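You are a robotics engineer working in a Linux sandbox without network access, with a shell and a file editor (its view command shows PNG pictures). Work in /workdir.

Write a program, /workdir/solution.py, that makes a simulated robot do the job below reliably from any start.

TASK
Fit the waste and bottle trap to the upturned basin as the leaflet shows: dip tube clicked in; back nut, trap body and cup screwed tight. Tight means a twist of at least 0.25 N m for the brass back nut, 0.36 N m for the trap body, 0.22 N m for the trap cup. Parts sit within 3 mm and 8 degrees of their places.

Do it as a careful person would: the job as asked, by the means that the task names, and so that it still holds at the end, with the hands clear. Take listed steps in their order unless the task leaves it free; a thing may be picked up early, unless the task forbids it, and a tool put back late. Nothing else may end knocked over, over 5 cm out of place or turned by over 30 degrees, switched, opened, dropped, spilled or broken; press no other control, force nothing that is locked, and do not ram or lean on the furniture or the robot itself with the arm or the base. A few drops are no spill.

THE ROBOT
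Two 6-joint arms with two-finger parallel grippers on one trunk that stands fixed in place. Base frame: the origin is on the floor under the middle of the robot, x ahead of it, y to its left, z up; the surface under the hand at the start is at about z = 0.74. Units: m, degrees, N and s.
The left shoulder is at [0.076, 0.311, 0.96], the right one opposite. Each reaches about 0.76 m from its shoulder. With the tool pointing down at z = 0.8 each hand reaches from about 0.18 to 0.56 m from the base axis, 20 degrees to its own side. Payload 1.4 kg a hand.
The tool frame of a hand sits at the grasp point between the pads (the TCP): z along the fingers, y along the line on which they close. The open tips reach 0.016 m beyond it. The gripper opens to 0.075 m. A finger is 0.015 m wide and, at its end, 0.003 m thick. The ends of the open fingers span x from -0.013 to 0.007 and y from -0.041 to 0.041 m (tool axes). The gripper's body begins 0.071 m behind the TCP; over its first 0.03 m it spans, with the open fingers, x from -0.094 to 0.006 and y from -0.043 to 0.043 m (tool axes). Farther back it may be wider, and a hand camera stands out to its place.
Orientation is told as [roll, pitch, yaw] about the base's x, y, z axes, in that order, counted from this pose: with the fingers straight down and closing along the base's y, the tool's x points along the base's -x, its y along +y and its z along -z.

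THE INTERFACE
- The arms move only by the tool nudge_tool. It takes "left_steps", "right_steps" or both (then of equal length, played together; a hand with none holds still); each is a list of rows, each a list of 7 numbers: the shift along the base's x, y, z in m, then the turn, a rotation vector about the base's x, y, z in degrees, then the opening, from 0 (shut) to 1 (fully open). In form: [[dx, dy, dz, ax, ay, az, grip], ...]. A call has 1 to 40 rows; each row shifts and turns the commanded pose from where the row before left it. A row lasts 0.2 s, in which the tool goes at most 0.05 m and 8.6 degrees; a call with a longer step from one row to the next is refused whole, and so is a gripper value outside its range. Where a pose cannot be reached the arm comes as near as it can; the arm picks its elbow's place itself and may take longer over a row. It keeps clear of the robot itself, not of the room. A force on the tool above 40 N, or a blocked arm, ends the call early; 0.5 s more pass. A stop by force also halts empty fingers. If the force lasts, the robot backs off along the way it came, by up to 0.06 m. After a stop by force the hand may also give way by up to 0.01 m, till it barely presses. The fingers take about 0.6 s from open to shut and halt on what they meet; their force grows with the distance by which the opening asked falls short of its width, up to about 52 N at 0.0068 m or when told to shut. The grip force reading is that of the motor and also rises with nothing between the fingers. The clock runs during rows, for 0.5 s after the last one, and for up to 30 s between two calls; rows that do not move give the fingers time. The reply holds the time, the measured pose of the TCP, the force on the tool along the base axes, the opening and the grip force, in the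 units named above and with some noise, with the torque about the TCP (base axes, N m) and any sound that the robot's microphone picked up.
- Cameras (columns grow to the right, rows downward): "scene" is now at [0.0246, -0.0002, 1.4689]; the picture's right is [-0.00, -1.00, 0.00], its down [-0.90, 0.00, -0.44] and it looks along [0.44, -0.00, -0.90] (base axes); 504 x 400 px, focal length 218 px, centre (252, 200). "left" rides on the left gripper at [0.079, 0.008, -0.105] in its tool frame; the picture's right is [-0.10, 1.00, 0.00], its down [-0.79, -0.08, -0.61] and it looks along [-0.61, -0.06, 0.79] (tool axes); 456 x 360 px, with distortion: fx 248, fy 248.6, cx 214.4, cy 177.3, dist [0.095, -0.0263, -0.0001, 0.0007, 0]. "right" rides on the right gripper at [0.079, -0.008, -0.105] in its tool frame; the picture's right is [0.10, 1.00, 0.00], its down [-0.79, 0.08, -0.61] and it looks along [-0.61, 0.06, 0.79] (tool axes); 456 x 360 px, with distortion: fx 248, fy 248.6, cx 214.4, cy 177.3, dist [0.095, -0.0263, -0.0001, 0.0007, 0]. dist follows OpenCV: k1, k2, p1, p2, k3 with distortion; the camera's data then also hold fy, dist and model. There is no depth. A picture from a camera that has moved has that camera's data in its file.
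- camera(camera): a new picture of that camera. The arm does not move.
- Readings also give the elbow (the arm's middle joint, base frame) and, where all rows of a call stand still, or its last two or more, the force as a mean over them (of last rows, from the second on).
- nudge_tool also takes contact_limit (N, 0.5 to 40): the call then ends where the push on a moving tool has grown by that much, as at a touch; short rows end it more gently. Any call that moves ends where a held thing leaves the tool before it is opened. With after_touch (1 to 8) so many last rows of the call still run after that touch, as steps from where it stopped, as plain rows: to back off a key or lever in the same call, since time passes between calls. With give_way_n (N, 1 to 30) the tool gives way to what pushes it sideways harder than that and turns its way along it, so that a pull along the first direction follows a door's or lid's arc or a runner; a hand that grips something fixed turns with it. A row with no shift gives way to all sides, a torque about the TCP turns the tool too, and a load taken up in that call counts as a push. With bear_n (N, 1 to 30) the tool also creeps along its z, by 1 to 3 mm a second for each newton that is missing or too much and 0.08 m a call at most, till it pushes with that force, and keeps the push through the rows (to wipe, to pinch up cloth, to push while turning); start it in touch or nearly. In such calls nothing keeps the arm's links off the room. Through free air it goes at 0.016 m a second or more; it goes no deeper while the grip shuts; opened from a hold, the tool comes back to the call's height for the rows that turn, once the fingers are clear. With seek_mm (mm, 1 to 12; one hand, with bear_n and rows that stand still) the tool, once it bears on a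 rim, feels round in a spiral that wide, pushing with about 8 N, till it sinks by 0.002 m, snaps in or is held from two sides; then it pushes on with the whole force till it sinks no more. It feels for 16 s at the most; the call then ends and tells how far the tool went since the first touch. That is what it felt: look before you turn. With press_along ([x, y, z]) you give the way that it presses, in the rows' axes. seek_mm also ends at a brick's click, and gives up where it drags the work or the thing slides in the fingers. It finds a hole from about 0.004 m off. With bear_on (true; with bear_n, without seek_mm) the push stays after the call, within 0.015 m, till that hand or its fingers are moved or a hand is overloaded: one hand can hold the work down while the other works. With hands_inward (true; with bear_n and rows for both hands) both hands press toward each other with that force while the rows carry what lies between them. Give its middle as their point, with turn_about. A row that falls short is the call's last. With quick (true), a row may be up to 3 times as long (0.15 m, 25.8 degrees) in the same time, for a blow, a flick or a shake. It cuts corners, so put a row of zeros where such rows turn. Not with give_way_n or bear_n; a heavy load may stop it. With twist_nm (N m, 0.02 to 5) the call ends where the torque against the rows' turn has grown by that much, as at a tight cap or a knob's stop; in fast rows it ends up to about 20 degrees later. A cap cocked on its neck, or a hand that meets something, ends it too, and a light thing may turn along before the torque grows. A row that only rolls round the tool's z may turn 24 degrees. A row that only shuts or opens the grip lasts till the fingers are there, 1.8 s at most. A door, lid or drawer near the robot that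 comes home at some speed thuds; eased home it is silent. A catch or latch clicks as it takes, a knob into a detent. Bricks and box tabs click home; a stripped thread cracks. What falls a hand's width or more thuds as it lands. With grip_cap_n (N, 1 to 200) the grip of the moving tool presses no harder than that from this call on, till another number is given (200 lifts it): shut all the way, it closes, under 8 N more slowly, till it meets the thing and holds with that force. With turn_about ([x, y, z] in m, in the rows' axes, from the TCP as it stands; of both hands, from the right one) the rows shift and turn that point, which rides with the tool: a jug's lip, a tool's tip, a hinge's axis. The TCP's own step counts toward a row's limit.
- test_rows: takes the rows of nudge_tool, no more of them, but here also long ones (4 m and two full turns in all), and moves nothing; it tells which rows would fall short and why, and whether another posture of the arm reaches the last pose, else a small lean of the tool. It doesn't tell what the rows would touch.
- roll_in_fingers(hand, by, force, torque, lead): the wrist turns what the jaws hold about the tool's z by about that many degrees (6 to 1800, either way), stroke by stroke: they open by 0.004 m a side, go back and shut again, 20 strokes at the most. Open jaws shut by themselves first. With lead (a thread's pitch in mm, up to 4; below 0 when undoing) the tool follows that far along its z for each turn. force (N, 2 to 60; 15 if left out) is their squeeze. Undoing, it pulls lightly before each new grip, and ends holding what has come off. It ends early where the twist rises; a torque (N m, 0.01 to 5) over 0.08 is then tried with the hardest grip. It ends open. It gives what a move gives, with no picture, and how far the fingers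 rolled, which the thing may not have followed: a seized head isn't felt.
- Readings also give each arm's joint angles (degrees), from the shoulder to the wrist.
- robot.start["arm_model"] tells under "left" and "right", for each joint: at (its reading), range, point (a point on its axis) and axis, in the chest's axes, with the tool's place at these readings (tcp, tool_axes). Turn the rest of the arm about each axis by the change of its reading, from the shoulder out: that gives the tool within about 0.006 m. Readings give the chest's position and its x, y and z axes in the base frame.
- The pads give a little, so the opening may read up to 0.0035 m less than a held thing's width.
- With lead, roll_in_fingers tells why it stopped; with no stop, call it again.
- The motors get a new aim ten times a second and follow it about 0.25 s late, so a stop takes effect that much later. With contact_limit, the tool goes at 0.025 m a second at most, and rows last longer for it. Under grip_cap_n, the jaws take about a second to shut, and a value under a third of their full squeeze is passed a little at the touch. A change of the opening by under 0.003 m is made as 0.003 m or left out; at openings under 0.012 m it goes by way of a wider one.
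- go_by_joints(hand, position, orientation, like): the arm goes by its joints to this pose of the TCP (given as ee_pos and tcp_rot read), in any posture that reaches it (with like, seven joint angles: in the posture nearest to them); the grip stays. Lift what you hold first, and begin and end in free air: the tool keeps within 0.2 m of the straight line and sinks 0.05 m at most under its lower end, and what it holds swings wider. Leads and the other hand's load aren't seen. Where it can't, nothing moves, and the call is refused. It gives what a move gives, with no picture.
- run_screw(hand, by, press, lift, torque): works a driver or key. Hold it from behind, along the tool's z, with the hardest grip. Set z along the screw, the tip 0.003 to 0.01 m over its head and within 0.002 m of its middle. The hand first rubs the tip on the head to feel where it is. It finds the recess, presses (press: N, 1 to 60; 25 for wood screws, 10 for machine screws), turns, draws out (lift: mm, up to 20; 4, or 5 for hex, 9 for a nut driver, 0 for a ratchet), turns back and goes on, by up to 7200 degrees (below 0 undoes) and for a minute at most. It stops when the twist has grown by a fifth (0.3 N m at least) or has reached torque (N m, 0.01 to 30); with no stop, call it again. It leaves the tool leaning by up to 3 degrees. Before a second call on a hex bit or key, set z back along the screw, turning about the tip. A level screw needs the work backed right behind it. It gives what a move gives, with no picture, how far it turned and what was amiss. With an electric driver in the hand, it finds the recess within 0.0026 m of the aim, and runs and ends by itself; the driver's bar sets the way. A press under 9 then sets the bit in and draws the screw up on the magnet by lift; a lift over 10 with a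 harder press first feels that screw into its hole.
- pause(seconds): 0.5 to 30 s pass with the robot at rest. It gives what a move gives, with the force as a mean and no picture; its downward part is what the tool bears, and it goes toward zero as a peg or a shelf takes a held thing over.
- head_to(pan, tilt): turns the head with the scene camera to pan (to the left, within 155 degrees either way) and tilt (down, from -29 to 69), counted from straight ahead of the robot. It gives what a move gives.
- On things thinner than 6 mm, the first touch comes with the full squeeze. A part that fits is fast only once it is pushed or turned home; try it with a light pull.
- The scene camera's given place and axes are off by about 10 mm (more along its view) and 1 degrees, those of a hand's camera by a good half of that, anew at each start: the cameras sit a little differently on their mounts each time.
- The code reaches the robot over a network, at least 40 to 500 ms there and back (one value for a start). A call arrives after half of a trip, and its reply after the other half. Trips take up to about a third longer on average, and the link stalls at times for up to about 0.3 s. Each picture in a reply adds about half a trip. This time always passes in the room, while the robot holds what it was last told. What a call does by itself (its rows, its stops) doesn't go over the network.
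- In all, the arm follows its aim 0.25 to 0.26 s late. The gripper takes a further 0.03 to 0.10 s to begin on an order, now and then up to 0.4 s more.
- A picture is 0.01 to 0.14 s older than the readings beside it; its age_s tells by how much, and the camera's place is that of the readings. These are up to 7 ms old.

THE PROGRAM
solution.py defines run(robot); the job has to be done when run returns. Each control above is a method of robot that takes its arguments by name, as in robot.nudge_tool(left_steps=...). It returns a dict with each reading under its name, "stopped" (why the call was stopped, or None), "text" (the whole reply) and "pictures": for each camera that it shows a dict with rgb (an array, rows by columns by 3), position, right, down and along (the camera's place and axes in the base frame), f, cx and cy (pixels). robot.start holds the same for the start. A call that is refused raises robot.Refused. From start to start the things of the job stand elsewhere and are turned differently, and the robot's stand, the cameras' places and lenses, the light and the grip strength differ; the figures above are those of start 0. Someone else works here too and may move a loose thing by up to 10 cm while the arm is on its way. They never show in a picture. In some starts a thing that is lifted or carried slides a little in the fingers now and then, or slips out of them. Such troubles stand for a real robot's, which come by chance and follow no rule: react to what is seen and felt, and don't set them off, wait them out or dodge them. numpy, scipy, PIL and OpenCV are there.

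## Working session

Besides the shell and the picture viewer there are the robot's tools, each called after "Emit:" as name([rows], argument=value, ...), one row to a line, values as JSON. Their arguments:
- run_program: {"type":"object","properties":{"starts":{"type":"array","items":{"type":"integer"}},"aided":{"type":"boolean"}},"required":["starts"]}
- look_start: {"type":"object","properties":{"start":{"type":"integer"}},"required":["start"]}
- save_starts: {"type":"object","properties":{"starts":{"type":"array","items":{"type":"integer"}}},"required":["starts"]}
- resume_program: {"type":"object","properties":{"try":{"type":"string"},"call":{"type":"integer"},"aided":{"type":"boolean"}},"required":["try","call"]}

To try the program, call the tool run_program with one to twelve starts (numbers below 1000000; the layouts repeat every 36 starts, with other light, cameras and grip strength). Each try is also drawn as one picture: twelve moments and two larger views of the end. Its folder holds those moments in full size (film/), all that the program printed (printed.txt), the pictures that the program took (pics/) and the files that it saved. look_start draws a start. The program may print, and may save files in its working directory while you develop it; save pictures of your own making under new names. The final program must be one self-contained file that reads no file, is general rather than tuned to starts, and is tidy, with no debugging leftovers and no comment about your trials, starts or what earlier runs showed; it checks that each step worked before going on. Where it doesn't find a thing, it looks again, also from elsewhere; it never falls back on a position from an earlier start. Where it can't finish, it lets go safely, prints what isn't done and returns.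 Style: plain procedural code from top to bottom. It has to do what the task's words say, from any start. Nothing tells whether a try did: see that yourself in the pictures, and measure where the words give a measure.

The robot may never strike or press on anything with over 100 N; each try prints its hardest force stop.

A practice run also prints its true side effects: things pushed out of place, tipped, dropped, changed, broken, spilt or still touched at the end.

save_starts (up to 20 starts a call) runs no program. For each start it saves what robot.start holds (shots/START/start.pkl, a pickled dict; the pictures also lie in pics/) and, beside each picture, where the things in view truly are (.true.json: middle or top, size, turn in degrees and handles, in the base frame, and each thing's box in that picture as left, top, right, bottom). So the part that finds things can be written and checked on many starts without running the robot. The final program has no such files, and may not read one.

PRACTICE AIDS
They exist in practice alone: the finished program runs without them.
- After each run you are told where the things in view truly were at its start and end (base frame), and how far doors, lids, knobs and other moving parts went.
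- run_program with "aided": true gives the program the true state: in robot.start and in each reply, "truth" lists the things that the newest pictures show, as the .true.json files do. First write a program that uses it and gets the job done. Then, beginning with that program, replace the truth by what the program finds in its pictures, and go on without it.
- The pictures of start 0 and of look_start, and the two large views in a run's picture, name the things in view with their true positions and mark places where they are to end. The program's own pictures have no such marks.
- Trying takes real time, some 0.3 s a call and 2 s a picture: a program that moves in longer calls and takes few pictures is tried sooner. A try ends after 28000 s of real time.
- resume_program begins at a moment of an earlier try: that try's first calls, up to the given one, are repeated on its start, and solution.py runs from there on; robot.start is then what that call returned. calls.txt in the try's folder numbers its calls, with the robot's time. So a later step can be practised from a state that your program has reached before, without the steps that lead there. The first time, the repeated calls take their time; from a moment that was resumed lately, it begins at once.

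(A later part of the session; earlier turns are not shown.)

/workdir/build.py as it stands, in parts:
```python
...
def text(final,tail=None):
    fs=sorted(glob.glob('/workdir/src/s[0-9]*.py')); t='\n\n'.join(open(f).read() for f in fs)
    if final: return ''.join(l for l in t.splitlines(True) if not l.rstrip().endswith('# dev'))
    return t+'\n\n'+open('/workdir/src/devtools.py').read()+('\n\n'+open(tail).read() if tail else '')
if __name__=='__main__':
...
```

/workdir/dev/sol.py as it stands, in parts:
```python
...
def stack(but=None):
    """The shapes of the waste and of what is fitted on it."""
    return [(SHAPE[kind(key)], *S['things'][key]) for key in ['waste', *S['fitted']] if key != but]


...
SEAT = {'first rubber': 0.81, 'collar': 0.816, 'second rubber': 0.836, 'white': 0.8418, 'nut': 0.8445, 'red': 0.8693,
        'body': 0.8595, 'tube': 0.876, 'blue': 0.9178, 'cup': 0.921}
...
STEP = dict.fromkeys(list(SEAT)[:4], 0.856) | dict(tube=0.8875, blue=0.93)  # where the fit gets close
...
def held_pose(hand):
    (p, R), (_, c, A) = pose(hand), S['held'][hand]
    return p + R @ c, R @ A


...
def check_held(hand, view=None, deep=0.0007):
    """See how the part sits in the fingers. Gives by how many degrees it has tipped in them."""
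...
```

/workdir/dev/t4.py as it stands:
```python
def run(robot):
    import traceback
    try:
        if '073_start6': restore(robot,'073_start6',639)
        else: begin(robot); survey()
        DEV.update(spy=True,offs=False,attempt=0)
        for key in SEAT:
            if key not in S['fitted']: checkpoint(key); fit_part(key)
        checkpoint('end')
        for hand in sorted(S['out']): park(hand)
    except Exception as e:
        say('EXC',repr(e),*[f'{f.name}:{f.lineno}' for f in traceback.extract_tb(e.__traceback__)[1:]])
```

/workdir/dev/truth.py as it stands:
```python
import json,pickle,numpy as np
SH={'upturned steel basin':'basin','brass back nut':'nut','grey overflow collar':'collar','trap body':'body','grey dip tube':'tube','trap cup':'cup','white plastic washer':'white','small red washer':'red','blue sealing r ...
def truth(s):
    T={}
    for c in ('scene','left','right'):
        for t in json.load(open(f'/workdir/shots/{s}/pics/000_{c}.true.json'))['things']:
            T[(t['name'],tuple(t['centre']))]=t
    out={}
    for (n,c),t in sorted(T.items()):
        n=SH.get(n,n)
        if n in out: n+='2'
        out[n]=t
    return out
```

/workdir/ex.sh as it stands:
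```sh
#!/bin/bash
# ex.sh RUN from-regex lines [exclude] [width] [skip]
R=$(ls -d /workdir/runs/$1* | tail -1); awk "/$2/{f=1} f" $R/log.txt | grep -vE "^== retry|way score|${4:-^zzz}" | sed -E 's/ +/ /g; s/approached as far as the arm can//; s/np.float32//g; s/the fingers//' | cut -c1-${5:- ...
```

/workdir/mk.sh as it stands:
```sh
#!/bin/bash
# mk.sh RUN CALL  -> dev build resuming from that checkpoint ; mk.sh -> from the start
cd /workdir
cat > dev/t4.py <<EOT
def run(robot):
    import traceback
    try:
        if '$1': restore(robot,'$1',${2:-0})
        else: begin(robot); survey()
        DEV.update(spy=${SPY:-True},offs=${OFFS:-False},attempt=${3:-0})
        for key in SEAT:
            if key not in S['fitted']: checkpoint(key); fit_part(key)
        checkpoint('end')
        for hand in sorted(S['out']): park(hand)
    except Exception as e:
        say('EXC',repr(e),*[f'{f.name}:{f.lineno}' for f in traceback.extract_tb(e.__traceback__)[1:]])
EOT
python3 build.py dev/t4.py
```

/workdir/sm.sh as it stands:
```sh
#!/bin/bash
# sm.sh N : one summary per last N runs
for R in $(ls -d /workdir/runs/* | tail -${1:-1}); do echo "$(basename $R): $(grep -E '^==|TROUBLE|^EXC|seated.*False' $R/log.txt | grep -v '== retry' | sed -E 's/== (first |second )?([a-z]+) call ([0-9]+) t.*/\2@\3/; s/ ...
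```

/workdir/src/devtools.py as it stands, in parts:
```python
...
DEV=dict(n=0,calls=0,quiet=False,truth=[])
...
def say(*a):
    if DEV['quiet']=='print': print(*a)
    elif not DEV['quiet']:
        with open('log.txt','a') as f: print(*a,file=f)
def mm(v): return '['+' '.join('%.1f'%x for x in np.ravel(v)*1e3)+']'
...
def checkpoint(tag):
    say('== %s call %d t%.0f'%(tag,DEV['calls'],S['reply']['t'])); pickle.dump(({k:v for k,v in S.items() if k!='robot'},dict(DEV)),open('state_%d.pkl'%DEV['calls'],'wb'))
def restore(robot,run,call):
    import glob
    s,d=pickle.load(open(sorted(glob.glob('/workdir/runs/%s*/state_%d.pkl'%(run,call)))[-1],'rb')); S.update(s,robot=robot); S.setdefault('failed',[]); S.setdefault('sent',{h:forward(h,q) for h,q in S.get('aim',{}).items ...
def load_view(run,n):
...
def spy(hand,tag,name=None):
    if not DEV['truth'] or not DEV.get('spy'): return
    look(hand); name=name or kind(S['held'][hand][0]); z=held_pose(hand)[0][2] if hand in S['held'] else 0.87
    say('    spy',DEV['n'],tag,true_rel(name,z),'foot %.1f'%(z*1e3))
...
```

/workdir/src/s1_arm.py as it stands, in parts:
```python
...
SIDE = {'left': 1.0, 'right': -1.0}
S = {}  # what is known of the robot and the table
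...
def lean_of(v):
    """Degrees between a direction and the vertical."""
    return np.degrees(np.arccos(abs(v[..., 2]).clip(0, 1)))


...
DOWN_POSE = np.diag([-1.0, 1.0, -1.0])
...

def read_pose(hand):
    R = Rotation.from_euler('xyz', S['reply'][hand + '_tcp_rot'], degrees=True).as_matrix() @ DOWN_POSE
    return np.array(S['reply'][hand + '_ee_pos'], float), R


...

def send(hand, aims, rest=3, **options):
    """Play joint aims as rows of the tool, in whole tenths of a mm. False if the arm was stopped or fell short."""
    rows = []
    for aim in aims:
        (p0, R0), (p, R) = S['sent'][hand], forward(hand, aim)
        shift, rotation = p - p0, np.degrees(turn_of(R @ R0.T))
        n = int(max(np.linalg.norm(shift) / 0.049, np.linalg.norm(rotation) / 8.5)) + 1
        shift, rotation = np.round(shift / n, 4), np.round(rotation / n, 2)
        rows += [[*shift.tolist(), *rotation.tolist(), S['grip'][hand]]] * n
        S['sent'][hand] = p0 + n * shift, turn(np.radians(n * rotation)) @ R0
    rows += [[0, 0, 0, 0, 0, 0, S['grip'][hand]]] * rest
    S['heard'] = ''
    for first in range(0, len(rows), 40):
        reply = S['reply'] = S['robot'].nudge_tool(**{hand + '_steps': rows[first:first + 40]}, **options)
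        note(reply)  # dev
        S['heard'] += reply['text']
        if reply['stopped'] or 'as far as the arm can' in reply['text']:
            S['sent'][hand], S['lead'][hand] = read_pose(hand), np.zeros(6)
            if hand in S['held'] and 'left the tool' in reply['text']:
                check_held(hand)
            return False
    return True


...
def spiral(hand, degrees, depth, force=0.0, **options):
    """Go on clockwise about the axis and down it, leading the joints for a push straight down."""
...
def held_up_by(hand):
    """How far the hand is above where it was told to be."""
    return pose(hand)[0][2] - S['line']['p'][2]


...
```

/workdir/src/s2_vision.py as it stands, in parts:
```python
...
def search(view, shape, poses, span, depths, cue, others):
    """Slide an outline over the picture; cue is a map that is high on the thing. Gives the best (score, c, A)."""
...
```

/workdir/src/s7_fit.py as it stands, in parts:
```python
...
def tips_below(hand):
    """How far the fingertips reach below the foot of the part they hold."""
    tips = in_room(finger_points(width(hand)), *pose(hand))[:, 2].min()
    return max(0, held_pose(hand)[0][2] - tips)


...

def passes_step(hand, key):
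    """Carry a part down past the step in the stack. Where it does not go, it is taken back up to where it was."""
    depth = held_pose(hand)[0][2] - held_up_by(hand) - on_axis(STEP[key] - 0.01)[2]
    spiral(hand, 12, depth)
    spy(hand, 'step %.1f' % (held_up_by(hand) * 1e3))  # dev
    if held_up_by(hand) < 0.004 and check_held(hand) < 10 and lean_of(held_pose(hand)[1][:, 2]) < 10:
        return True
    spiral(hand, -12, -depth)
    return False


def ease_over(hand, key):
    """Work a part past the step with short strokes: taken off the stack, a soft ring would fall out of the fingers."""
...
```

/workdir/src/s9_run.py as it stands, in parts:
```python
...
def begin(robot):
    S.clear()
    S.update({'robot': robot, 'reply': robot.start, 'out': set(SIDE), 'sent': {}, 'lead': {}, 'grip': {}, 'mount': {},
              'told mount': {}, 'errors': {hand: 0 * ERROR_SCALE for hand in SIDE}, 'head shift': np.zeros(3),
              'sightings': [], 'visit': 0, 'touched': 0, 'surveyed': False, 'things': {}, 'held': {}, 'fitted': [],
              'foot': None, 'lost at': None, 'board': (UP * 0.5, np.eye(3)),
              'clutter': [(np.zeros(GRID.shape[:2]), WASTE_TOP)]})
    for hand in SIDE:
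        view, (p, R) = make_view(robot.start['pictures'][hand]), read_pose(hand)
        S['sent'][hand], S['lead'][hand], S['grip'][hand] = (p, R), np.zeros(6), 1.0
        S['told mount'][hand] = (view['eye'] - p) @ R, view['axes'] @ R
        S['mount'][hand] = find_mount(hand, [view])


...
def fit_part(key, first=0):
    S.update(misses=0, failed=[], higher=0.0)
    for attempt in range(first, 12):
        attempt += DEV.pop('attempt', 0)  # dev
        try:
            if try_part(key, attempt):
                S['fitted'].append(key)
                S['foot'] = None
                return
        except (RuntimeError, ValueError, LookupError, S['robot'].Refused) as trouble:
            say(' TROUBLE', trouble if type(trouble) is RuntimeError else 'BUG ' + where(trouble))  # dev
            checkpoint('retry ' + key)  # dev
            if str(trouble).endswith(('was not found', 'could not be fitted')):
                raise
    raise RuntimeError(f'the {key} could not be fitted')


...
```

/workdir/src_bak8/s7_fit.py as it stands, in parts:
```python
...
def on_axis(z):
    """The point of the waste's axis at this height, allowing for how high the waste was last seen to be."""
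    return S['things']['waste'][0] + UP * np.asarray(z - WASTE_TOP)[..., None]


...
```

Emit:
resume_program(try="073_start6", call=1)

```text
start 6: the program ran to its end; ended at 106 s after 31 calls; force stops 0; side effects: none; picture: runs/077_start6/film.png
truly, at the start (base frame, m): upturned steel basin middle [0.48, 0.14, 0.806], turned -90.0 degrees; thick rubber washer middle [0.38, 0.56, 0.757], turned -95.0 degrees; grey overflow collar middle [0.351, -0.111, 0.75], turned 96.0 degrees; thick rubber washer middle [0.365, 0.381, 0.757], turned -95.0 degrees; white plastic washer middle [0.373, 0.47, 0.755], turned -95.0 degrees; blue sealing ring middle [0.469, 0.512, 0.756], turned -95.0 degrees; brass back nut middle [0.285, -0.263, 0.745], turned -91.0 degrees; trap body middle [0.613, -0.094, 0.766], turned -144.0 degrees; grey dip tube middle [0.421, -0.046, 0.756], turned -7.0 degrees; trap cup middle [0.462, -0.157, 0.764], turned 136.0 degrees; blue taped plastic pipe middle [0.418, -0.465, 0.792], turned -90.0 degrees; red taped copper pipe middle [0.418, -0.515, 0.792], turned -90.0 degrees; long copper pipe middle [0.482, -0.465, 0.804], turned -90.0 degrees; long plastic pipe middle [0.482, -0.515, 0.804], turned -90.0 degrees; grey blanking plug middle [0.418, -0.565, 0.769], turned -90.0 degrees; pipe stand middle [0.45, -0.54, 0.753], turned -90.0 degrees
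truly, at the end (base frame, m): upturned steel basin middle [0.48, 0.14, 0.806], turned -90.0 degrees; thick rubber washer middle [0.38, 0.56, 0.757], turned -95.0 degrees; grey overflow collar middle [0.351, -0.111, 0.75], turned 96.0 degrees; thick rubber washer middle [0.365, 0.381, 0.757], turned -95.0 degrees; white plastic washer middle [0.373, 0.47, 0.755], turned -95.0 degrees; small red washer middle [0.46, 0.413, 0.755], turned -95.0 degrees; blue sealing ring middle [0.469, 0.512, 0.756], turned -95.0 degrees; brass back nut middle [0.285, -0.263, 0.745], turned -91.0 degrees; trap body middle [0.613, -0.094, 0.766], turned -144.0 degrees; grey dip tube middle [0.421, -0.046, 0.756], turned -7.0 degrees; trap cup middle [0.462, -0.157, 0.764], turned 136.0 degrees; blue taped plastic pipe middle [0.418, -0.465, 0.792], turned -90.0 degrees; red taped copper pipe middle [0.418, -0.515, 0.792], turned -90.0 degrees; long copper pipe middle [0.482, -0.465, 0.804], turned -90.0 degrees; long plastic pipe middle [0.482, -0.515, 0.804], turned -90.0 degrees; grey blanking plug middle [0.418, -0.565, 0.769], turned -90.0 degrees
```

```bash
cd /workdir; cut -c1-250 runs/077*/log.txt
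```

```text
mount left [ 8.1  6.9 -5.3] 0.84
mount right [ 3.  -0.1 -0. ] 0.78
first cart [3.6 1.6 -6.6] [-0.5  1.2 -1. ]
None []
after reach cart [3.2 2.2 -6.2] [-0.6  1.2 -0.9]
sync [0.0 0.9 -0.6] 0.8 s t: 44.6
after sync cart [-0.1 1.7 0.7] [ 0.3 -0.1 -0.1]
None []
after reach cart [0.4 1.2 0.2] [ 0.  -0.2  0. ]
sync [0.0 0.8 -1.2] 0.8 s t: 73.4
after sync cart [0.3 1.5 1.0] [ 0.2 -0.   0.1]
   !! c19 stopped in row 1 (left hand): the force on the tool changed by as much as was asked; the commanded pose now lies on the row's line, as far along as the tool got
stopped in row 1 (left hand): the force on the tool changed by as much as was asked; the commanded pose now lies on the row's line, as far along as the tool got
after stop cart [-1.4 3.2 -5.2] [0.8 1.5 0.9]
sync [-0.1 0.8 -0.9] 0.9 s t: 95.7
after sync cart [0.0 1.6 1.4] [ 0.1 -0.1  0.1]
```

```bash
cd /workdir
python3 - <<'EOT'
import sys; sys.path.insert(0,'dev'); from ed import *
sub('s1_arm.py','''def send(hand, aims, rest=3, **options):
    """Play joint aims as rows of the tool, in whole tenths of a mm. False if the arm was stopped or fell short."""
    rows = []
''','''def anchor(hand):
    """After a stop the commanded pose is only roughly known: set it to the measured one."""
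    reply, S['sent'][hand] = S['reply'], read_pose(hand)
    try:
        DEV['calls'] += 1  # dev
        S['reply'] = S['robot'].go_by_joints(hand=hand, position=reply[hand + '_ee_pos'], orientation=reply[hand + '_tcp_rot'],
                                             like=reply[hand + '_joint angles'])
    except S['robot'].Refused:
        say('   anchor refused')  # dev
        return
    say('   anchor', mm(read_pose(hand)[0] - S['sent'][hand][0]), S['reply']['stopped']) if S['reply']['stopped'] or np.linalg.norm(read_pose(hand)[0] - S['sent'][hand][0]) > 0.003 else None  # dev
    S['adrift'].discard(hand)


def send(hand, aims, rest=3, **options):
    """Play joint aims as rows of the tool, in whole tenths of a mm. False if the arm was stopped or fell short."""
    if hand in S['adrift'] and len(aims):
        anchor(hand)
    rows = []
''')
sub('s1_arm.py','''            S['sent'][hand], S['lead'][hand] = read_pose(hand), np.zeros(6)
''','''            S['lead'][hand] = np.zeros(6)
            S['adrift'].add(hand)
''')
sub('s1_arm.py',"    reply, S['sent'][hand] = S['reply'], read_pose(hand)\n","    reply = S['reply']\n")
sub('s1_arm.py','''            S['lead'][hand] = np.zeros(6)
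''','''            S['sent'][hand], S['lead'][hand] = read_pose(hand), np.zeros(6)
''')
sub('s1_arm.py','''        say('   anchor refused')  # dev
        return
''','''        say('   anchor refused')  # dev
        return
    S['sent'][hand] = read_pose(hand, reply)
''')
sub('s1_arm.py','''def read_pose(hand):
    R = Rotation.from_euler('xyz', S['reply'][hand + '_tcp_rot'], degrees=True).as_matrix() @ DOWN_POSE
    return np.array(S['reply'][hand + '_ee_pos'], float), R''','''def read_pose(hand, reply=None):
    reply = reply or S['reply']
    R = Rotation.from_euler('xyz', reply[hand + '_tcp_rot'], degrees=True).as_matrix() @ DOWN_POSE
    return np.array(reply[hand + '_ee_pos'], float), R''')
sub('s9_run.py',"'out': set(SIDE), ","'out': set(SIDE), 'adrift': set(), ")
sub('devtools.py',"S.setdefault('failed',[]);","S.setdefault('failed',[]); S.setdefault('adrift',set(SIDE));")
cut('s7_fit.py','passes_step','''def passes_step(hand, key):
    """Carry a part down past the step in the stack. Where it does not go, it is taken back up to where it was."""
    lowest = max(STEP[key] - 0.01, SEAT[key] - 0.001 + tips_below(hand))
    depth = held_pose(hand)[0][2] - held_up_by(hand) - on_axis(min(lowest, STEP[key] - 0.007))[2]
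    spiral(hand, 12, depth)
    spy(hand, 'step %.1f tips %.1f' % (held_up_by(hand) * 1e3, tips_below(hand) * 1e3))  # dev
    tipped, (c, A) = check_held(hand), held_pose(hand)
    if c[2] < on_axis((lowest + STEP[key]) / 2)[2] and max(tipped, lean_of(A[:, 2])) < 10:
        return True
    spiral(hand, -12, -depth)
    return False
''')
sub('s9_run.py','''            checkpoint('retry ' + key)  # dev
''','''            checkpoint('retry ' + key)  # dev
            DEV['stop']() if attempt + 1 >= DEV.get('most', 99) else None  # dev
''')
open('src/devtools.py','a').write('''def dev_stop(): raise InterruptedError('too many troubles')
''')
sub('s9_run.py',"DEV['stop']()","dev_stop()")
s=open('mk.sh').read().replace("attempt=${3:-0})","attempt=${3:-0},most=${MOST:-5})"); open('mk.sh','w').write(s)
EOT
./mk.sh; cat dev/d6.py | cut -c1-220; nproc; cd dev; time (seq 0 35 | xargs -P 4 -n 9 python3 d6.py > d6.out 2>&1); sort -n d6.out | cut -c1-200
```

```text
Bash has exited with returncode 1 and with the message: 'Shell command timed out.'.
```

```bash

```

```text
(no output)
```

```bash
cd /workdir; nproc; pgrep -af "d6.py" | head; grep -c "def anchor" src/s1_arm.py; grep -c dev_stop src/s9_run.py; cut -c1-200 dev/d6.out 2>/dev/null | sort -n | head -40
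```

```text
2
1
1
0 fir:L1@15 col:R1@25 sec:L0@15 whi:L0@15 nut:R4@-35^L0@15 red:L3@15 bod:R4@40^R2@30 tub:R6@-40^L2@30 blu:L1@20 cup:R5@35 12s
1 fir:L3@30 col:R6@40 sec:L3@30 whi:L3@30 nut:R13@40 red:L9@35 bod:R7@-40^L4@35 tub:R12@40^L9@45 blu:L10@40 cup:L9@45 8s
2 fir:L3@30 col:R54@56 sec:L3@30 whi:L3@30 nut:R1@25 red:L7@30 bod:R20@-46^R3@30 tub:R57@46^R6@40 blu:L7@40 cup:R6@40 8s
3 fir:L1@25 col:R0@15 sec:L2@25 whi:L1@25 nut:R0@15 red:L5@25 bod:R4@30^R1@25 tub:R5@40^R4@30 blu:L5@35 cup:R14@50 12s
4 fir:R9@40 col:R8@40 sec:L9@-25^R9@40 whi:L8@-25^R9@40 nut:R10@45 red:R17@50 bod:R27@40~R13@40^R12@50 tub:L18@40^R17@56 blu:L15@-30^R15@50 cup:R16@53 20s
5 fir:L3@30 col:L4@30 sec:L3@30 whi:L3@30 nut:R7@40 red:L5@30 bod:R8@40^L6@40 tub:R13@40^L10@45 blu:L8@40 cup:R15@53 12s
6 fir:L0@15 col:L0@15 sec:L0@15 whi:L0@15 nut:L4@35 red:L4@15 bod:R9@38^L0@20 tub:R4@40^L2@30 blu:L1@20 cup:L5@35 12s
7 fir:R0@15 col:R0@15 sec:L3@30 whi:L3@30 nut:R0@20 red:L5@30 bod:R30@32~R2@40^R0@20 tub:R4@40^R2@30 blu:L7@40 cup:R1@25 13s
8 fir:L1@20 col:R2@30 sec:L0@20 whi:L1@20 nut:R1@-20^R0@15 red:L3@20 bod:R30@-12~R2@40^R0@20 tub:R4@-40^R2@30 blu:L3@30 cup:R1@25 13s
9 fir:L0@15 col:R13@50 sec:L0@15 whi:L0@15 nut:R4@30 red:L2@15 bod:R3@40^L0@15 tub:R4@40^L1@25 blu:L1@20 cup:R9@45 10s
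10 fir:L0@15 col:R7@-15^R0@15 sec:L1@15 whi:L0@15 nut:R16@0 red:L2@15 bod:R6@32^R0@15 tub:R2@40^R1@25 blu:L2@20 cup:R0@20 14s
11 fir:L1@15 col:R0@15 sec:L0@15 whi:L0@15 nut:R1@-20^R0@15 red:L4@15 bod:R2@-40^R0@20 tub:R4@40^R2@30 blu:L1@15 cup:R2@30 13s
12 fir:L0@20 col:R4@30 sec:L0@20 whi:L0@20 nut:R3@30 red:L4@20 bod:R29@40~R5@40^L1@25 tub:R28@38^L4@35 blu:L3@30 cup:L5@35 12s
13 fir:L1@15 col:R45@56 sec:L0@15 whi:L0@15 nut:R4@35 red:L3@15 bod:R27@40~R5@40^L1@20 tub:R5@-40^L3@30 blu:L2@25 cup:R12@50 13s
14 fir:L1@20 col:R13@50 sec:L1@20 whi:L1@20 nut:R0@15 red:L3@20 bod:R2@-40^R1@25 tub:R7@30^R4@35 blu:L3@30 cup:R3@30 11s
15 fir:L0@15 col:R1@25 sec:L0@15 whi:L1@15 nut:R2@30 red:L3@15 bod:R4@-40^R2@30 tub:R6@41^L1@25 blu:L1@20 cup:R5@35 12s
16 fir:L1@20 col:R1@25 sec:L1@20 whi:L1@20 nut:R2@25 red:L3@20 bod:R14@-30^L2@30 tub:R9@40^R8@40 blu:L5@35 cup:R6@40 12s
17 fir:L1@20 col:L6@40 sec:L1@20 whi:L1@20 nut:R16@50 red:L2@20 bod:R27@52^L1@25 tub:R6@-32^L4@35 blu:L3@30 cup:R6@56^L4@35 13s
18 fir:L1@20 col:R4@35 sec:L1@20 whi:L1@20 nut:R4@35 red:L4@20 bod:R28@40~R3@-40^L1@25 tub:R22@41^L4@35 blu:L3@30 cup:R11@45 14s
19 fir:L2@25 col:L6@40 sec:L1@25 whi:L1@25 nut:R12@50 red:L3@30 bod:R6@40^L4@35 tub:R11@40^L8@40 blu:L5@35 cup:R8@56^L6@40 15s
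20 fir:L1@15 col:L2@25 sec:L0@15 whi:L1@15 nut:R2@25 red:L3@15 bod:R6@32^L0@20 tub:R6@40^L2@25 blu:L1@20 cup:R6@40 13s
21 fir:L0@15 col:L1@15 sec:L0@15 whi:L0@15 nut:R7@40 red:L2@15 bod:R46@52~R3@-30^L1@25 tub:R7@40^L4@35 blu:L2@25 cup:R14@53 11s
22 fir:L1@15 col:L1@25 sec:L0@15 whi:L0@15 nut:R8@30 red:L4@15 bod:R4@-40^L0@15 tub:R4@-30^L0@20 blu:L1@15 cup:R9@45 10s
23 fir:L4@30 col:R31@56 sec:L4@30 whi:L4@30 nut:R5@35 red:L7@30 bod:L29@0~R9@58^L6@40 tub:R14@-40^L12@45 blu:L9@40 cup:R35@56 13s
24 fir:L0@15 col:R0@20 sec:L0@15 whi:L0@15 nut:R0@20 red:L2@15 bod:R33@41~R4@-30^R1@25 tub:R6@40^R4@35 blu:L1@20 cup:R4@35 11s
25 fir:L1@15 col:R2@30 sec:L0@15 whi:L0@15 nut:R3@30 red:L2@15 bod:R7@-30^R5@35 tub:L6@41^L1@25 blu:L1@20 cup:R9@45 10s
26 fir:L1@20 col:R3@30 sec:L1@20 whi:L1@20 nut:R2@30 red:L4@20 bod:R6@40^R4@35 tub:R11@51^L6@40 blu:L4@30 cup:R7@40 10s
27 fir:L2@25 col:R4@35 sec:L1@25 whi:L1@25 nut:R4@30 red:L5@25 bod:R29@-0~R5@40^L3@30 tub:R9@40^L6@40 blu:L5@35 cup:R12@50 14s
28 fir:L1@20 col:R0@15 sec:L1@20 whi:L1@20 nut:R0@15 red:L3@20 bod:R28@40~R2@40^R1@25 tub:R6@50^R4@35 blu:L3@30 cup:R2@30 13s
29 fir:L1@15 col:L1@25 sec:L0@15 whi:L0@15 nut:R1@20 red:L2@15 bod:R11@32^R2@30 tub:R5@40^L2@30 blu:L1@20 cup:R5@35 12s
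30 fir:L1@25 col:R7@40 sec:L2@25 whi:L1@25 nut:R4@35 red:L4@25 bod:R2@-32^R0@20 tub:R3@40^R2@25 blu:L6@35 cup:R2@25 13s
31 fir:L0@15 col:R11@30 sec:L1@15 whi:L0@15 nut:R9@45 red:L3@15 bod:R28@-40~R4@40^L0@15 tub:R3@-40^L1@25 blu:L1@20 cup:R9@45 11s
32 fir:L0@15 col:L1@20 sec:L0@15 whi:L0@15 nut:L0@20 red:L2@15 bod:R4@-40^R3@30 tub:R4@40^L0@20 blu:L0@15 cup:R6@40 11s
33 fir:L1@15 col:L0@15 sec:L0@15 whi:L0@15 nut:R4@30 red:L4@15 bod:L15@32^L0@15 tub:R6@32^L1@25 blu:L1@20 cup:R9@45 12s
34 fir:L1@20 col:R5@35 sec:L1@20 whi:L1@20 nut:R1@15 red:L3@20 bod:R3@-32^R0@15 tub:R3@-30^R1@25 blu:L4@30 cup:R1@20 9s
35 fir:R0@15 col:R1@15 sec:L1@20 whi:L1@20 nut:R0@15 red:L4@20 bod:R3@-30^R0@15 tub:R2@40^R0@20 blu:L3@30 cup:R0@20 14s
```

```bash
cd /workdir; SPY=False ./mk.sh; python3 -c "import ast;ast.parse(open('solution.py').read())"
```

```text
(no output)
```

Emit:
run_program(starts=[8,9,12,13], aided=true)

```text
start 8: the program ran to its end; ended at 2015 s after 764 calls; force stops 0; side effects: none; picture: runs/078_start8/film.png
truly, at the start (base frame, m): upturned steel basin middle [0.416, -0.033, 0.806], turned 93.0 degrees; thick rubber washer middle [0.362, 0.402, 0.757], turned -122.0 degrees; grey overflow collar middle [0.611, -0.182, 0.75], turned -84.0 degrees; thick rubber washer middle [0.266, 0.249, 0.757], turned -122.0 degrees; white plastic washer middle [0.314, 0.326, 0.755], turned -122.0 degrees; small red washer middle [0.366, 0.234, 0.755], turned -122.0 degrees; blue sealing ring middle [0.419, 0.319, 0.756], turned -122.0 degrees; brass back nut middle [0.222, -0.205, 0.745], turned 19.0 degrees; trap body middle [0.247, -0.35, 0.766], turned -142.0 degrees; grey dip tube middle [0.307, -0.509, 0.756], turned 141.0 degrees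; trap cup middle [0.503, -0.404, 0.764], turned 37.0 degrees; washer board middle [0.353, 0.301, 0.747], turned -122.0 degrees
truly, at the end (base frame, m): upturned steel basin middle [0.412, -0.037, 0.806], turned 91.0 degrees; thick rubber washer middle [0.412, -0.037, 0.839], turned 139.0 degrees; grey overflow collar middle [0.41, -0.049, 0.826], turned -102.0 degrees; thick rubber washer middle [0.412, -0.037, 0.813], turned -80.0 degrees; white plastic washer middle [0.412, -0.037, 0.843], turned 148.0 degrees; blue sealing ring middle [0.412, -0.037, 0.92], turned 150.0 degrees; brass back nut middle [0.412, -0.037, 0.85], turned 68.0 degrees; trap body middle [0.422, -0.046, 0.895], turned -41.0 degrees; grey dip tube middle [0.412, -0.037, 0.916], turned -136.0 degrees; trap cup middle [0.412, -0.037, 0.945], turned 89.0 degrees; blue taped plastic pipe middle [0.368, -0.615, 0.792], turned -90.0 degrees; red taped copper pipe middle [0.368, -0.665, 0.792], turned -90.0 degrees; long copper pipe middle [0.432, -0.615, 0.804], turned -90.0 degrees; washer board middle [0.353, 0.301, 0.747], turned -122.0 degrees; long plastic pipe middle [0.432, -0.665, 0.804], turned -90.0 degrees; grey blanking plug middle [0.368, -0.715, 0.769], turned -90.0 degrees

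start 9: the program ran to its end; ended at 701 s after 254 calls; force stops 0; side effects: none; picture: runs/078_start9/film.png
truly, at the start (base frame, m): upturned steel basin middle [0.43, 0.09, 0.806], turned -90.0 degrees; thick rubber washer middle [0.361, 0.51, 0.757], turned -112.0 degrees; grey overflow collar middle [0.231, -0.063, 0.75], turned -73.0 degrees; thick rubber washer middle [0.294, 0.343, 0.757], turned -112.0 degrees; white plastic washer middle [0.328, 0.427, 0.755], turned -112.0 degrees; small red washer middle [0.394, 0.346, 0.755], turned -112.0 degrees; blue sealing ring middle [0.432, 0.439, 0.756], turned -112.0 degrees; brass back nut middle [0.305, -0.263, 0.745], turned -67.0 degrees; trap body middle [0.441, -0.166, 0.766], turned -44.0 degrees; grey dip tube middle [0.583, -0.237, 0.756], turned 93.0 degrees; trap cup middle [0.639, -0.027, 0.764], turned 130.0 degrees; washer board middle [0.37, 0.41, 0.747], turned -112.0 degrees
truly, at the end (base frame, m): upturned steel basin middle [0.423, 0.147, 0.806], turned -89.0 degrees; thick rubber washer middle [0.36, 0.524, 0.757], turned -113.0 degrees; grey overflow collar middle [0.412, 0.147, 0.826], turned -175.0 degrees; white plastic washer middle [0.325, 0.442, 0.755], turned -112.0 degrees; small red washer middle [0.392, 0.363, 0.755], turned -111.0 degrees; blue sealing ring middle [0.428, 0.456, 0.756], turned -112.0 degrees; brass back nut middle [0.305, -0.263, 0.745], turned -67.0 degrees; trap body middle [0.48, -0.191, 0.766], turned 53.0 degrees; grey dip tube middle [0.583, -0.237, 0.756], turned 93.0 degrees; trap cup middle [0.639, -0.027, 0.764], turned 130.0 degrees; trap leaflet middle [0.761, 0.274, 0.873], turned -89.0 degrees; washer board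 middle [0.367, 0.428, 0.747], turned -111.0 degrees; blue taped plastic pipe middle [0.368, -0.515, 0.792], turned -90.0 degrees; red taped copper pipe middle [0.368, -0.565, 0.792], turned -90.0 degrees; grey blanking plug middle [0.368, -0.615, 0.769], turned -90.0 degrees; long copper pipe middle [0.432, -0.515, 0.804], turned -90.0 degrees

start 12: the program ran to its end; ended at 2441 s after 731 calls; force stops 0; side effects: none; picture: runs/078_start12/film.png
truly, at the start (base frame, m): upturned steel basin middle [0.471, 0.047, 0.806], turned -91.0 degrees; thick rubber washer middle [0.485, 0.479, 0.757], turned -125.0 degrees; grey overflow collar middle [0.362, -0.313, 0.75], turned -155.0 degrees; thick rubber washer middle [0.383, 0.331, 0.757], turned -125.0 degrees; white plastic washer middle [0.434, 0.405, 0.755], turned -125.0 degrees; small red washer middle [0.481, 0.311, 0.755], turned -125.0 degrees; blue sealing ring middle [0.538, 0.394, 0.756], turned -125.0 degrees; brass back nut middle [0.552, -0.231, 0.745], turned -140.0 degrees; trap body middle [0.271, 0.102, 0.766], turned -99.0 degrees; grey dip tube middle [0.688, -0.299, 0.756], turned -11.0 degrees; trap cup middle [0.436, -0.175, 0.764], turned 101.0 degrees; blue taped plastic pipe middle [0.418, -0.565, 0.792], turned -90.0 degrees; red taped copper pipe middle [0.418, -0.615, 0.792], turned -90.0 degrees; washer board middle [0.472, 0.379, 0.747], turned -125.0 degrees; long plastic pipe middle [0.482, -0.615, 0.804], turned -90.0 degrees; grey blanking plug middle [0.418, -0.665, 0.769], turned -90.0 degrees
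truly, at the end (base frame, m): upturned steel basin middle [0.47, 0.046, 0.806], turned -92.0 degrees; thick rubber washer middle [0.47, 0.046, 0.839], turned 161.0 degrees; grey overflow collar middle [0.462, 0.038, 0.826], turned -135.0 degrees; thick rubber washer middle [0.47, 0.046, 0.813], turned 160.0 degrees; white plastic washer middle [0.47, 0.046, 0.843], turned 179.0 degrees; small red washer middle [0.47, 0.046, 0.87], turned 164.0 degrees; blue sealing ring middle [0.538, 0.394, 0.756], turned -125.0 degrees; brass back nut middle [0.47, 0.046, 0.85], turned -107.0 degrees; trap body middle [0.34, -0.096, 0.776], turned 11.0 degrees; grey dip tube middle [0.688, -0.299, 0.756], turned -11.0 degrees; trap cup middle [0.436, -0.175, 0.764], turned 101.0 degrees; pipe set leaflet middle [0.739, -0.62, 0.873], turned -90.0 degrees; long copper pipe middle [0.482, -0.565, 0.804], turned -90.0 degrees; long plastic pipe middle [0.482, -0.615, 0.804], turned -90.0 degrees; red taped plastic pipe middle [0.482, -0.665, 0.786], turned -90.0 degrees; red taped copper pipe middle [0.418, -0.615, 0.792], turned -90.0 degrees

start 13: the program ran to its end; ended at 789 s after 300 calls; force stops 0; side effects: none; picture: runs/078_start13/film.png
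truly, at the start (base frame, m): upturned steel basin middle [0.466, 0.077, 0.806], turned -90.0 degrees; thick rubber washer middle [0.397, 0.525, 0.757], turned -97.0 degrees; grey overflow collar middle [0.761, -0.135, 0.75], turned 5.0 degrees; thick rubber washer middle [0.375, 0.347, 0.757], turned -97.0 degrees; white plastic washer middle [0.386, 0.436, 0.755], turned -97.0 degrees; small red washer middle [0.471, 0.375, 0.755], turned -97.0 degrees; blue sealing ring middle [0.484, 0.474, 0.756], turned -97.0 degrees; brass back nut middle [0.512, -0.286, 0.745], turned 165.0 degrees; trap body middle [0.532, -0.166, 0.766], turned 165.0 degrees; grey dip tube middle [0.267, -0.191, 0.756], turned 25.0 degrees; trap cup middle [0.448, -0.381, 0.764], turned 148.0 degrees; blue taped plastic pipe middle [0.418, -0.515, 0.792], turned -90.0 degrees; long copper pipe middle [0.482, -0.515, 0.804], turned -90.0 degrees; long plastic pipe middle [0.482, -0.565, 0.804], turned -90.0 degrees; grey blanking plug middle [0.418, -0.615, 0.769], turned -90.0 degrees; pipe stand middle [0.45, -0.59, 0.753], turned -90.0 degrees
truly, at the end (base frame, m): upturned steel basin middle [0.463, 0.078, 0.806], turned -90.0 degrees; grey overflow collar middle [0.473, 0.078, 0.826], turned 0.0 degrees; white plastic washer middle [0.462, 0.078, 0.843], turned 170.0 degrees; small red washer middle [0.471, 0.375, 0.755], turned -97.0 degrees; blue sealing ring middle [0.484, 0.474, 0.756], turned -97.0 degrees; brass back nut middle [0.506, 0.071, 0.837], turned 128.0 degrees; trap body middle [0.532, -0.166, 0.766], turned 165.0 degrees; grey dip tube middle [0.267, -0.191, 0.756], turned 25.0 degrees; trap cup middle [0.448, -0.381, 0.764], turned 148.0 degrees; red taped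 copper pipe middle [0.418, -0.565, 0.792], turned -90.0 degrees; grey blanking plug middle [0.418, -0.615, 0.769], turned -90.0 degrees; blue taped plastic pipe middle [0.418, -0.515, 0.792], turned -90.0 degrees; pipe stand middle [0.45, -0.59, 0.753], turned -90.0 degrees; long plastic pipe middle [0.482, -0.565, 0.804], turned -90.0 degrees; red taped plastic pipe middle [0.482, -0.615, 0.786], turned -90.0 degrees; long copper pipe middle [0.482, -0.515, 0.804], turned -90.0 degrees
```

```bash
cd /workdir; ./sm.sh 4
```

```text
078_start12: rubber@32 <first rubber did not go over> collar@81 <collar has slid in the fingers> rubber@131 white@162 nut@186 red@369 body@410 <body slipped out of the fingers> 4x<body does not stay where it is seen> EXC InterruptedError('too many troubles') fit_part:2227 dev_stop:2324 
078_start13: rubber@31 collar@59 rubber@84 <second rubber did not go over> white@127 nut@149 <nut slipped out of the fingers> 3x<unseated> <nut was not found> EXC RuntimeError('the nut was not found') fit_part:2220 try_part:2198 take:1703 reach_over:1614 find_again:1744 
078_start8: rubber@38 collar@69 rubber@92 white@121 nut@144 red@328 body@367 tube@551 blue@590 cup@625 end@763 
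078_start9: rubber@31 collar@61 rubber@87 <second rubber slipped out of the fingers> 4x<second rubber is out of reach> EXC InterruptedError('too many troubles') fit_part:2227 dev_stop:2324 
```

```bash
cd /workdir; ./ex.sh 078_start9 '^== second' 26 'viewpoint' 150; echo; ./ex.sh 078_start13 '^== nut' 30 'viewpoint' 130
```

```text
== second rubber call 87 t246
 plan second rubber left cost 0/0 tilt 15 hd 5
 seen 30 second rubber 0.79 1.00 raw z 754.3 lean 0.6 [363.7 511.5 754.1] {off 3 1 0 y-112/40}
 seen 31 second rubber 0.75 1.00 raw z 754.3 lean 0.4 [363.8 510.7 754.1] {off 3 1 0 y-112/39}
 held 32 0.67 [5.1 0.6 4.9] tip 1.9 w 46.0 
 held 33 0.00 [0.0 0.0 0.0] tip 0.0 w 46.0 unseen
 TROUBLE the second rubber slipped out of 
 find again second rubber
 nothing 34 at [435.3 91.6 838.9] 0.39 1.00 False None
 nothing 35 at [435.3 91.6 838.9] 0.53 1.00 False None
 nothing 36 at [435.3 91.6 838.9] 0.52 1.00 False None
 nothing 37 at [404.4 92.9 740.0] 0.42 1.00 False None
 nothing 38 at [435.3 91.6 803.9] 0.48 1.00 True ((0.0052030087), (-0.004671097))
 nothing 40 at [656.0 76.0 740.0] 0.21 1.00 False None
 nothing 41 at [588.0 -380.0 740.0] 0.16 1.00 False None
 nothing 42 at [364.0 -492.0 740.0] 0.20 1.00 False None
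 nothing 43 at [432.0 -492.0 740.0] 0.13 1.00 False None
 nothing 44 at [636.0 456.0 740.0] 0.22 1.00 False None
 nothing 45 at [340.0 20.0 740.0] 0.08 1.00 False None
 nothing 46 at [435.3 91.6 803.9] 0.53 1.00 True ((0.002828598), (0.0010929108))
 seen 47 second rubber 0.50 1.00 raw z 702.7 lean 1.9 [452.0 32.7 702.7] {off 23 -56 -107 y157/0}
 plan second rubber right cost 195/194 tilt -35 hd -111 -> [260.0 -20.0] up
 NOT seen 48 second rubber 0.09 1.00 None {off 30 -114 -107 y158/-70}
 find again second rubber
 nothing 49 at [452.0 32.7 740.0] 0.15 1.00 False None
 nothing 50 at [435.3 91.6 803.9] 0.20 1.00 False None

== nut call 149 t387
 plan nut right cost 4/0 tilt 35 hd 12
 seen 47 nut 0.68 0.99 raw z 735.7 lean 0.8 [505.5 -285.7 738.9] {off -7 0 -1 y165/45}
 seen 48 nut 0.70 0.99 raw z 738.5 lean 0.3 [506.9 -285.5 739.5] {off -5 1 0 y165/45}
 held 49 0.00 [0.0 0.0 0.0] tip 0.0 w 52.1 unseen
 held 50 0.30 [-5.5 -2.9 -3.7] tip 1.2 w 52.1 
 waste 50 right 0.79 0.79 [-1.4 -0.1 0.3] z 872.1 raw 877.0 b -0.30
 truly {4 10 876 t1 y-147}
 held 51 0.40 [-0.5 0.2 -0.6] tip 1.4 w 52.1 
 waste 51 right 0.25 0.00 [0.0 0.0 0.0] z 872.1 raw 867.1 b -0.30
 OFF [-0.2 -0.2 2.6] [ 0.2 0.6 0.3 -1.3 -0.2 0.1]
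 !! c175 stopped in row 5 (right hand): the held thing left the tool
 held 52 0.47 [3.7 3.6 2.8] tip 6.6 w 45.6 ((-0.0018291473), (-0.08994532))
 TROUBLE the nut slipped out of 
 waste 53 right 1.00 1.00 [-2.9 1.7 0.9] z 873.1 raw 875.8 b -0.33
 seated nut 53 False 0.43 [-1.6 -4.8 -12.4] lean 1.9 {43 -7 837 t52 y128} ((0.015828133), (-0.24021673))
 waste 54 right 1.00 1.00 [0.7 -0.9 -1.4] z 871.7 raw 873.4 b -0.29
 seated nut 54 False 0.27 [-2.0 1.6 -1.1] lean 1.0 {43 -7 837 t52 y128} None
 waste 55 right 1.00 1.00 [1.6 0.1 -0.2] z 871.5 raw 872.7 b -0.27
 seated nut 55 False 0.44 [-9.5 -6.1 -6.7] lean 3.6 {43 -7 837 t52 y128} ((0.026464224), (-0.12991619))
 find again nut
 nothing 56 at [463.3 79.0 847.0] 0.51 0.60 False ((0.011460066), (0.06481743))
 nothing 57 at [463.3 79.0 847.0] 0.44 0.60 False ((-0.008080006), (0.02745819))
 nothing 58 at [463.3 79.0 847.0] 0.49 0.60 False ((-0.014484644), (0.11962986))
 nothing 59 at [468.1 73.9 740.0] 0.50 0.60 False None
 nothing 60 at [463.3 79.0 803.5] 0.54 0.60 False ((-0.013750553), (-0.23291588))
 nothing 62 at [628.0 160.0 740.0] 0.13 -0.40 False None
 nothing 63 at [463.3 79.0 803.5] 0.49 0.60 False ((-0.005814314), (0.05299902))
 nothing 64 at [408.0 -496.0 740.0] 0.22 -0.76 False None
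 nothing 65 at [640.0 -388.0 740.0] 0.10 -0.09 False None
```

```bash
cd /workdir; ./ex.sh 078_start12 '^== body' 34 'viewpoint' 130
```

```text
== body call 410 t1135
 plan body right cost 29/0 tilt 40 hd 20 -> [555.5 -280.0] lying
 seen 82 body 0.59 0.94 raw z 768.8 lean 88.7 [295.4 113.4 768.8] {off -13 2 0 y-99/172}
 seen 83 body 0.58 0.91 raw z 769.9 lean 88.8 [296.2 112.7 769.9] {off -12 3 0 y-99/171}
 held 84 0.52 [-2.8 -0.5 -0.4] tip 0.5 w 33.0 
 held 85 0.56 [1.8 -0.2 2.8] tip 1.3 w 33.0 
 plan body right cost 6/0 tilt 40 hd -3 -> [320.0 -120.0] up
 seen 86 body 0.66 0.95 raw z 764.7 lean 88.3 [555.4 -279.0 764.7] {off -10 4 0 y-90/-179}
 seen 87 body 0.66 0.96 raw z 765.5 lean 88.3 [555.6 -278.8 765.5] {off -8 4 0 y-90/-179}
 held 88 0.66 [-1.2 0.3 1.9] tip 1.0 w 50.9 
 held 89 0.65 [-4.6 -0.2 3.0] tip 1.1 w 50.9 
 plan body left cost 1/0 tilt 25 hd 4
 seen 90 body 0.77 0.96 raw z 739.5 lean 0.7 [321.8 -127.2 739.9] {off -6 -3 -1 y15/15}
 seen 91 body 0.74 0.98 raw z 739.9 lean 0.8 [323.3 -126.2 739.9] {off -5 -2 -1 y15/15}
 !! c452 stopped in row 10 (left hand): the held thing left the tool
 held 92 0.00 [0.0 0.0 0.0] tip 0.0 w 11.5 unseen
 TROUBLE the body slipped out of 
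 stack 93 0.64 113 [1.1 2.8 0.2] raw [0.3 2.6 1.0] lean 0.3
 seated red 93 True 0.65 [-1.7 -0.6 0.3] lean 1.4 {0 0 870 t0 y164} 
 find again body
 nothing 94 at [286.8 -125.9 769.4] 0.28 0.85 False None
 seen 96 body 0.31 0.84 raw z 732.6 lean 1.5 [309.8 -104.1 740.0] {off -20 2 -1 y11/43}
 plan body left cost 1/0 tilt 25 hd -18
 NOT seen 97 body 0.13 0.76 None {off -20 2 -1 y11/43}
 find again body
 seen 98 body 0.30 0.86 raw z 740.8 lean 0.6 [308.8 -103.4 740.0] {off -18 -2 -0 y11/19}
 plan body left cost 1/0 tilt 25 hd -22
 NOT seen 99 body 0.12 0.72 None {off -18 -2 -0 y11/19}
 find again body
 nothing 100 at [273.3 -103.4 769.4] 0.29 0.86 False None
 nothing 102 at [300.5 -104.0 769.4] 0.25 0.84 False None
 seen 103 body 0.40 0.70 raw z 784.5 lean 83.3 [702.3 -49.6 784.5] {off 397 102 -10 y11/106}
 plan body left cost 43/36 tilt 52 hd -47 -> [300.0 220.0] up
 NOT seen 104 body 0.17 0.79 None {off 397 102 -10 y11/106}
```

```bash
cd /workdir; python3 dev/show.py 078_start13 3 1.4 110 48 49 50 53 56 60; cp dev/z.png dev/z1.png; python3 dev/show.py 078_start12 3 1.1 130 91 94 96 97 98 99; python3 -c "
import cv2,numpy as np
a,b=cv2.imread('dev/z1.png'),cv2.imread('dev/z.png'); b=cv2.resize(b,(a.shape[1],b.shape[0]*a.shape[1]//b.shape[1])); cv2.imwrite('dev/z.png',np.vstack([a,b]))"
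```

```text
(no output)
```

View /workdir/dev/z.png

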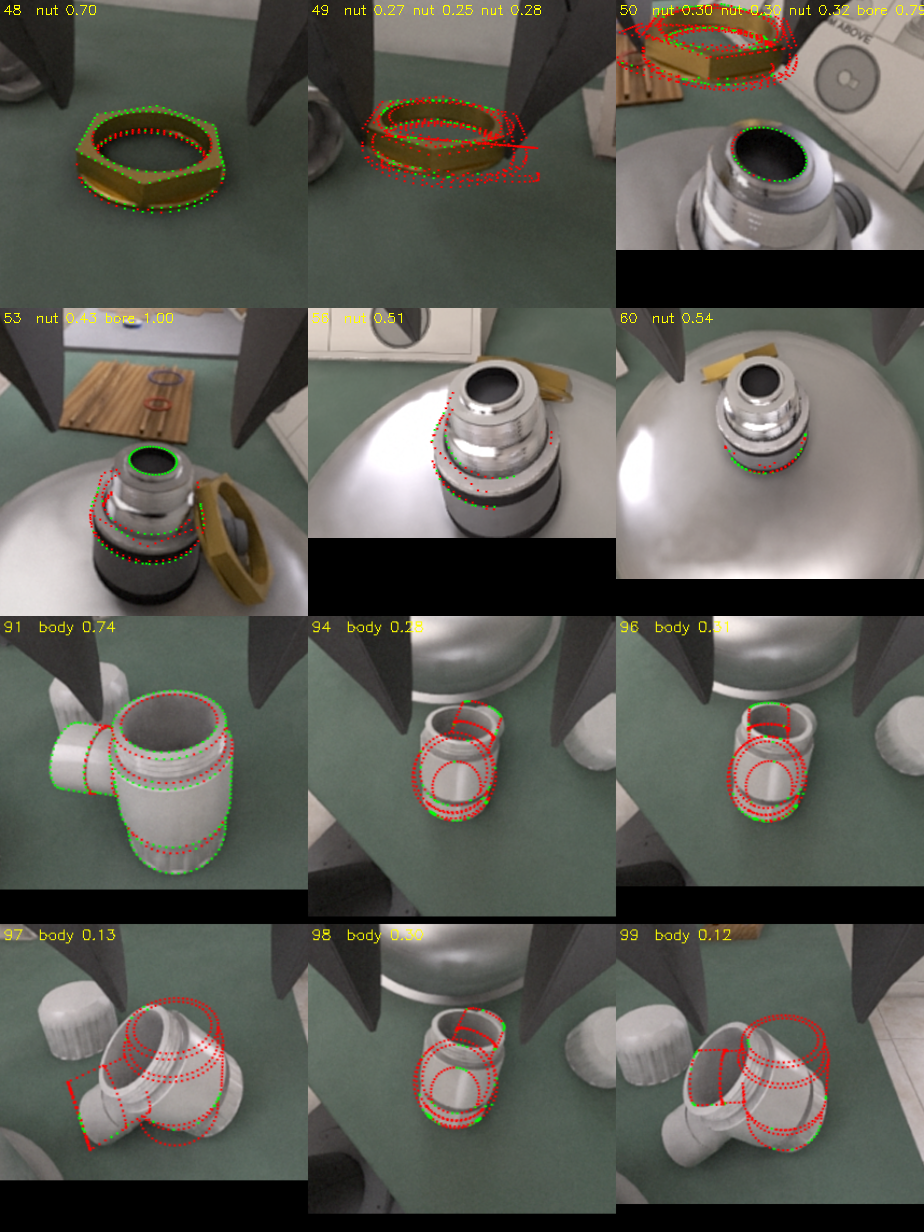

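```bash
cd /workdir; cat > dev/e3.py <<'EOT'
import glob,re,os,sys
for R in sorted(glob.glob('/workdir/runs/0*')):
    b=os.path.basename(R)
    if b<sys.argv[1] or not os.path.exists(R+'/log.txt'): continue
    L=open(R+'/log.txt').read().split('\n'); out=[]; n=0; picks=0
    for i,l in enumerate(L):
        if l.startswith(' plan'): n=0; stop=''; tags=''
        if l.startswith('  held'):
            n+=1; m=re.search(r'\[(.*?)\]',l); v=[float(x) for x in m.group(1).split()]
            picks+=n==1
            if 'unseen' not in l and (v[0]**2+v[2]**2)**.5>4: out.append('s%d'%n)
        if 'left the tool' in l: stop='!'
        if 'slipped out' in l: out.append('%s%d%s'%(l.split()[-6],n,stop))
    if picks>2: print(b,picks,' '.join(out))
EOT
python3 dev/e3.py 060 | cut -c1-200; grep -n "^def locate" -A42 src/s2_vision.py | cut -d- -f2- | grep -v '# dev$' | cut -c1-190
```

```text
060_start35 19 s3 s2 blue2 s1 blue1 blue1 blue1 s1 blue1 blue1 s1 blue1 blue1
063_start1 18 s1 s2 s1 s1 blue1 blue1 blue1 blue1 blue1 s1
063_start28 15 s1 s1 s1 s1
063_start3 8 s1 s1 s1 red2 s1 red2
063_start5 5 s1 s2
063_start6 5 s1 nut4!
063_start7 19 s2 blue1 s1 blue1 blue1 blue1 s1 blue1 s1 blue1 s1
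069_start3 14 red1 body1 blue16!
069_start5 12 rubber3 s5 s1 s2 blue16!
072_start0 4 
072_start2 8 s10 s4
072_start4 21 s4 s5 s13 s14 s16 s5 white5! s1 s2 blue4 blue1! blue1! blue1! s1 blue2!
072_start6 4 
073_start0 21 nut3! nut3! s1 red2 red1 s2 s2 s12 s14 s15 s4 s5 blue1 s1 blue7! blue2!
073_start2 12 nut2! red1 red1 red1 s1
073_start4 7 s1 s8 s9 s10 rubber10! s2 white9!
073_start6 12 s1 s9 s11 s12 s14 s1
075_start6 4 blue17! blue13!
078_start12 10 s1 s2 body1!
078_start13 5 s2 s4 nut4!
078_start8 14 
078_start9 3 s1 rubber2
275:def locate(view, name, poses, span, loose, others, shape=None):
    """The best fit of a part's outline near the poses in which it is expected."""
    shape, depths = shape or SHAPE[name], (1,) if loose[2] < 0.002 else 1 + loose[2] * np.array([-5, 0, 5])
    cues = dict(blue=view['cool'] - view['warm'], rubber=-view['light'], red=view['warm'], nut=view['warm'] - view['cool'])
    cue = cues.get(name, view['light'] * 0.3)
    if name in ('red', 'blue'):
        view = dict(view, **edge_maps(cue * 96))
    if 'off' in view:
        cue = view['off'].clip(0, 2) * 0.1
    starts = search(view, shape, poses, span, depths, cue, others)
    starts += [(starts[-1][0], c, A) for c, A in poses[:3 if len(depths) == 1 else 1]]
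    fits = [dict(refine(view, shape, c, A, loose, others), score=score) for score, c, A in starts]
    for fit in fits:
        fit['agreement'] = agreement(view, shape, fit['c'], fit['A'])
    fit = max(fits, key=lambda f: f['match'] + f['agreement'] + 0.4 * f['score'])
    return fit


def find_bore(view, c, span, deep):
    """The waste's bore, a dark disc, near where it is expected. deep: by how much its distance may be off."""
    a = np.arange(48) * np.pi / 24
    spokes, away = np.c_[np.cos(a), np.sin(a), 0 * a], np.linalg.norm(c - view['eye'])
    rim, n = flatten(view, c + BORE * spokes, np.cross(UP, spokes), spokes)
    middle, light = rim.mean(0), np.log(cv2.GaussianBlur(view['grey'], (0, 0), 0.7) + 8)
    m = int(span * view['f'][0] / away) + 1
    shifts, scales = np.stack(combine(*[range(-m, m + 1)] * 2), 1)[:, None], 1 + np.linspace(-6, 6, 5) * deep
    scores = []
    for scale in scales:
        px, within = middle + shifts + (rim - middle) * scale, middle + shifts + (rim - middle) * 0.5
        inner, core = sample(light, px - 1.5 * n), sample(light, within)
        rough = abs(np.c_[inner, core] - np.percentile(core, 30, 1)[:, None]).clip(0, 0.5)
        step = (sample(light, px + 1.5 * n) - inner).clip(None, 0.8) * sample(view['free'], px)
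        scores.append(step.mean(1) - (rough * sample(view['free'], np.hstack([px, within]))).mean(1))
    k, i = np.unravel_index(np.argmax(scores), np.shape(scores))
    c = view['eye'] + ray(view, project(view, c) + shifts[i, 0]) * away / scales[k]
    steps = np.arange(-3.5, 3.55, 0.1)
    for _ in range(2):
        rim, n = flatten(view, c + BORE * spokes, np.cross(UP, spokes), spokes)
        free = sample(view['free'], rim) > 0.99
        if free.sum() < 12:
            return dict(c=c, match=0, whole=0)
        rim, n = rim[free], n[free]
```

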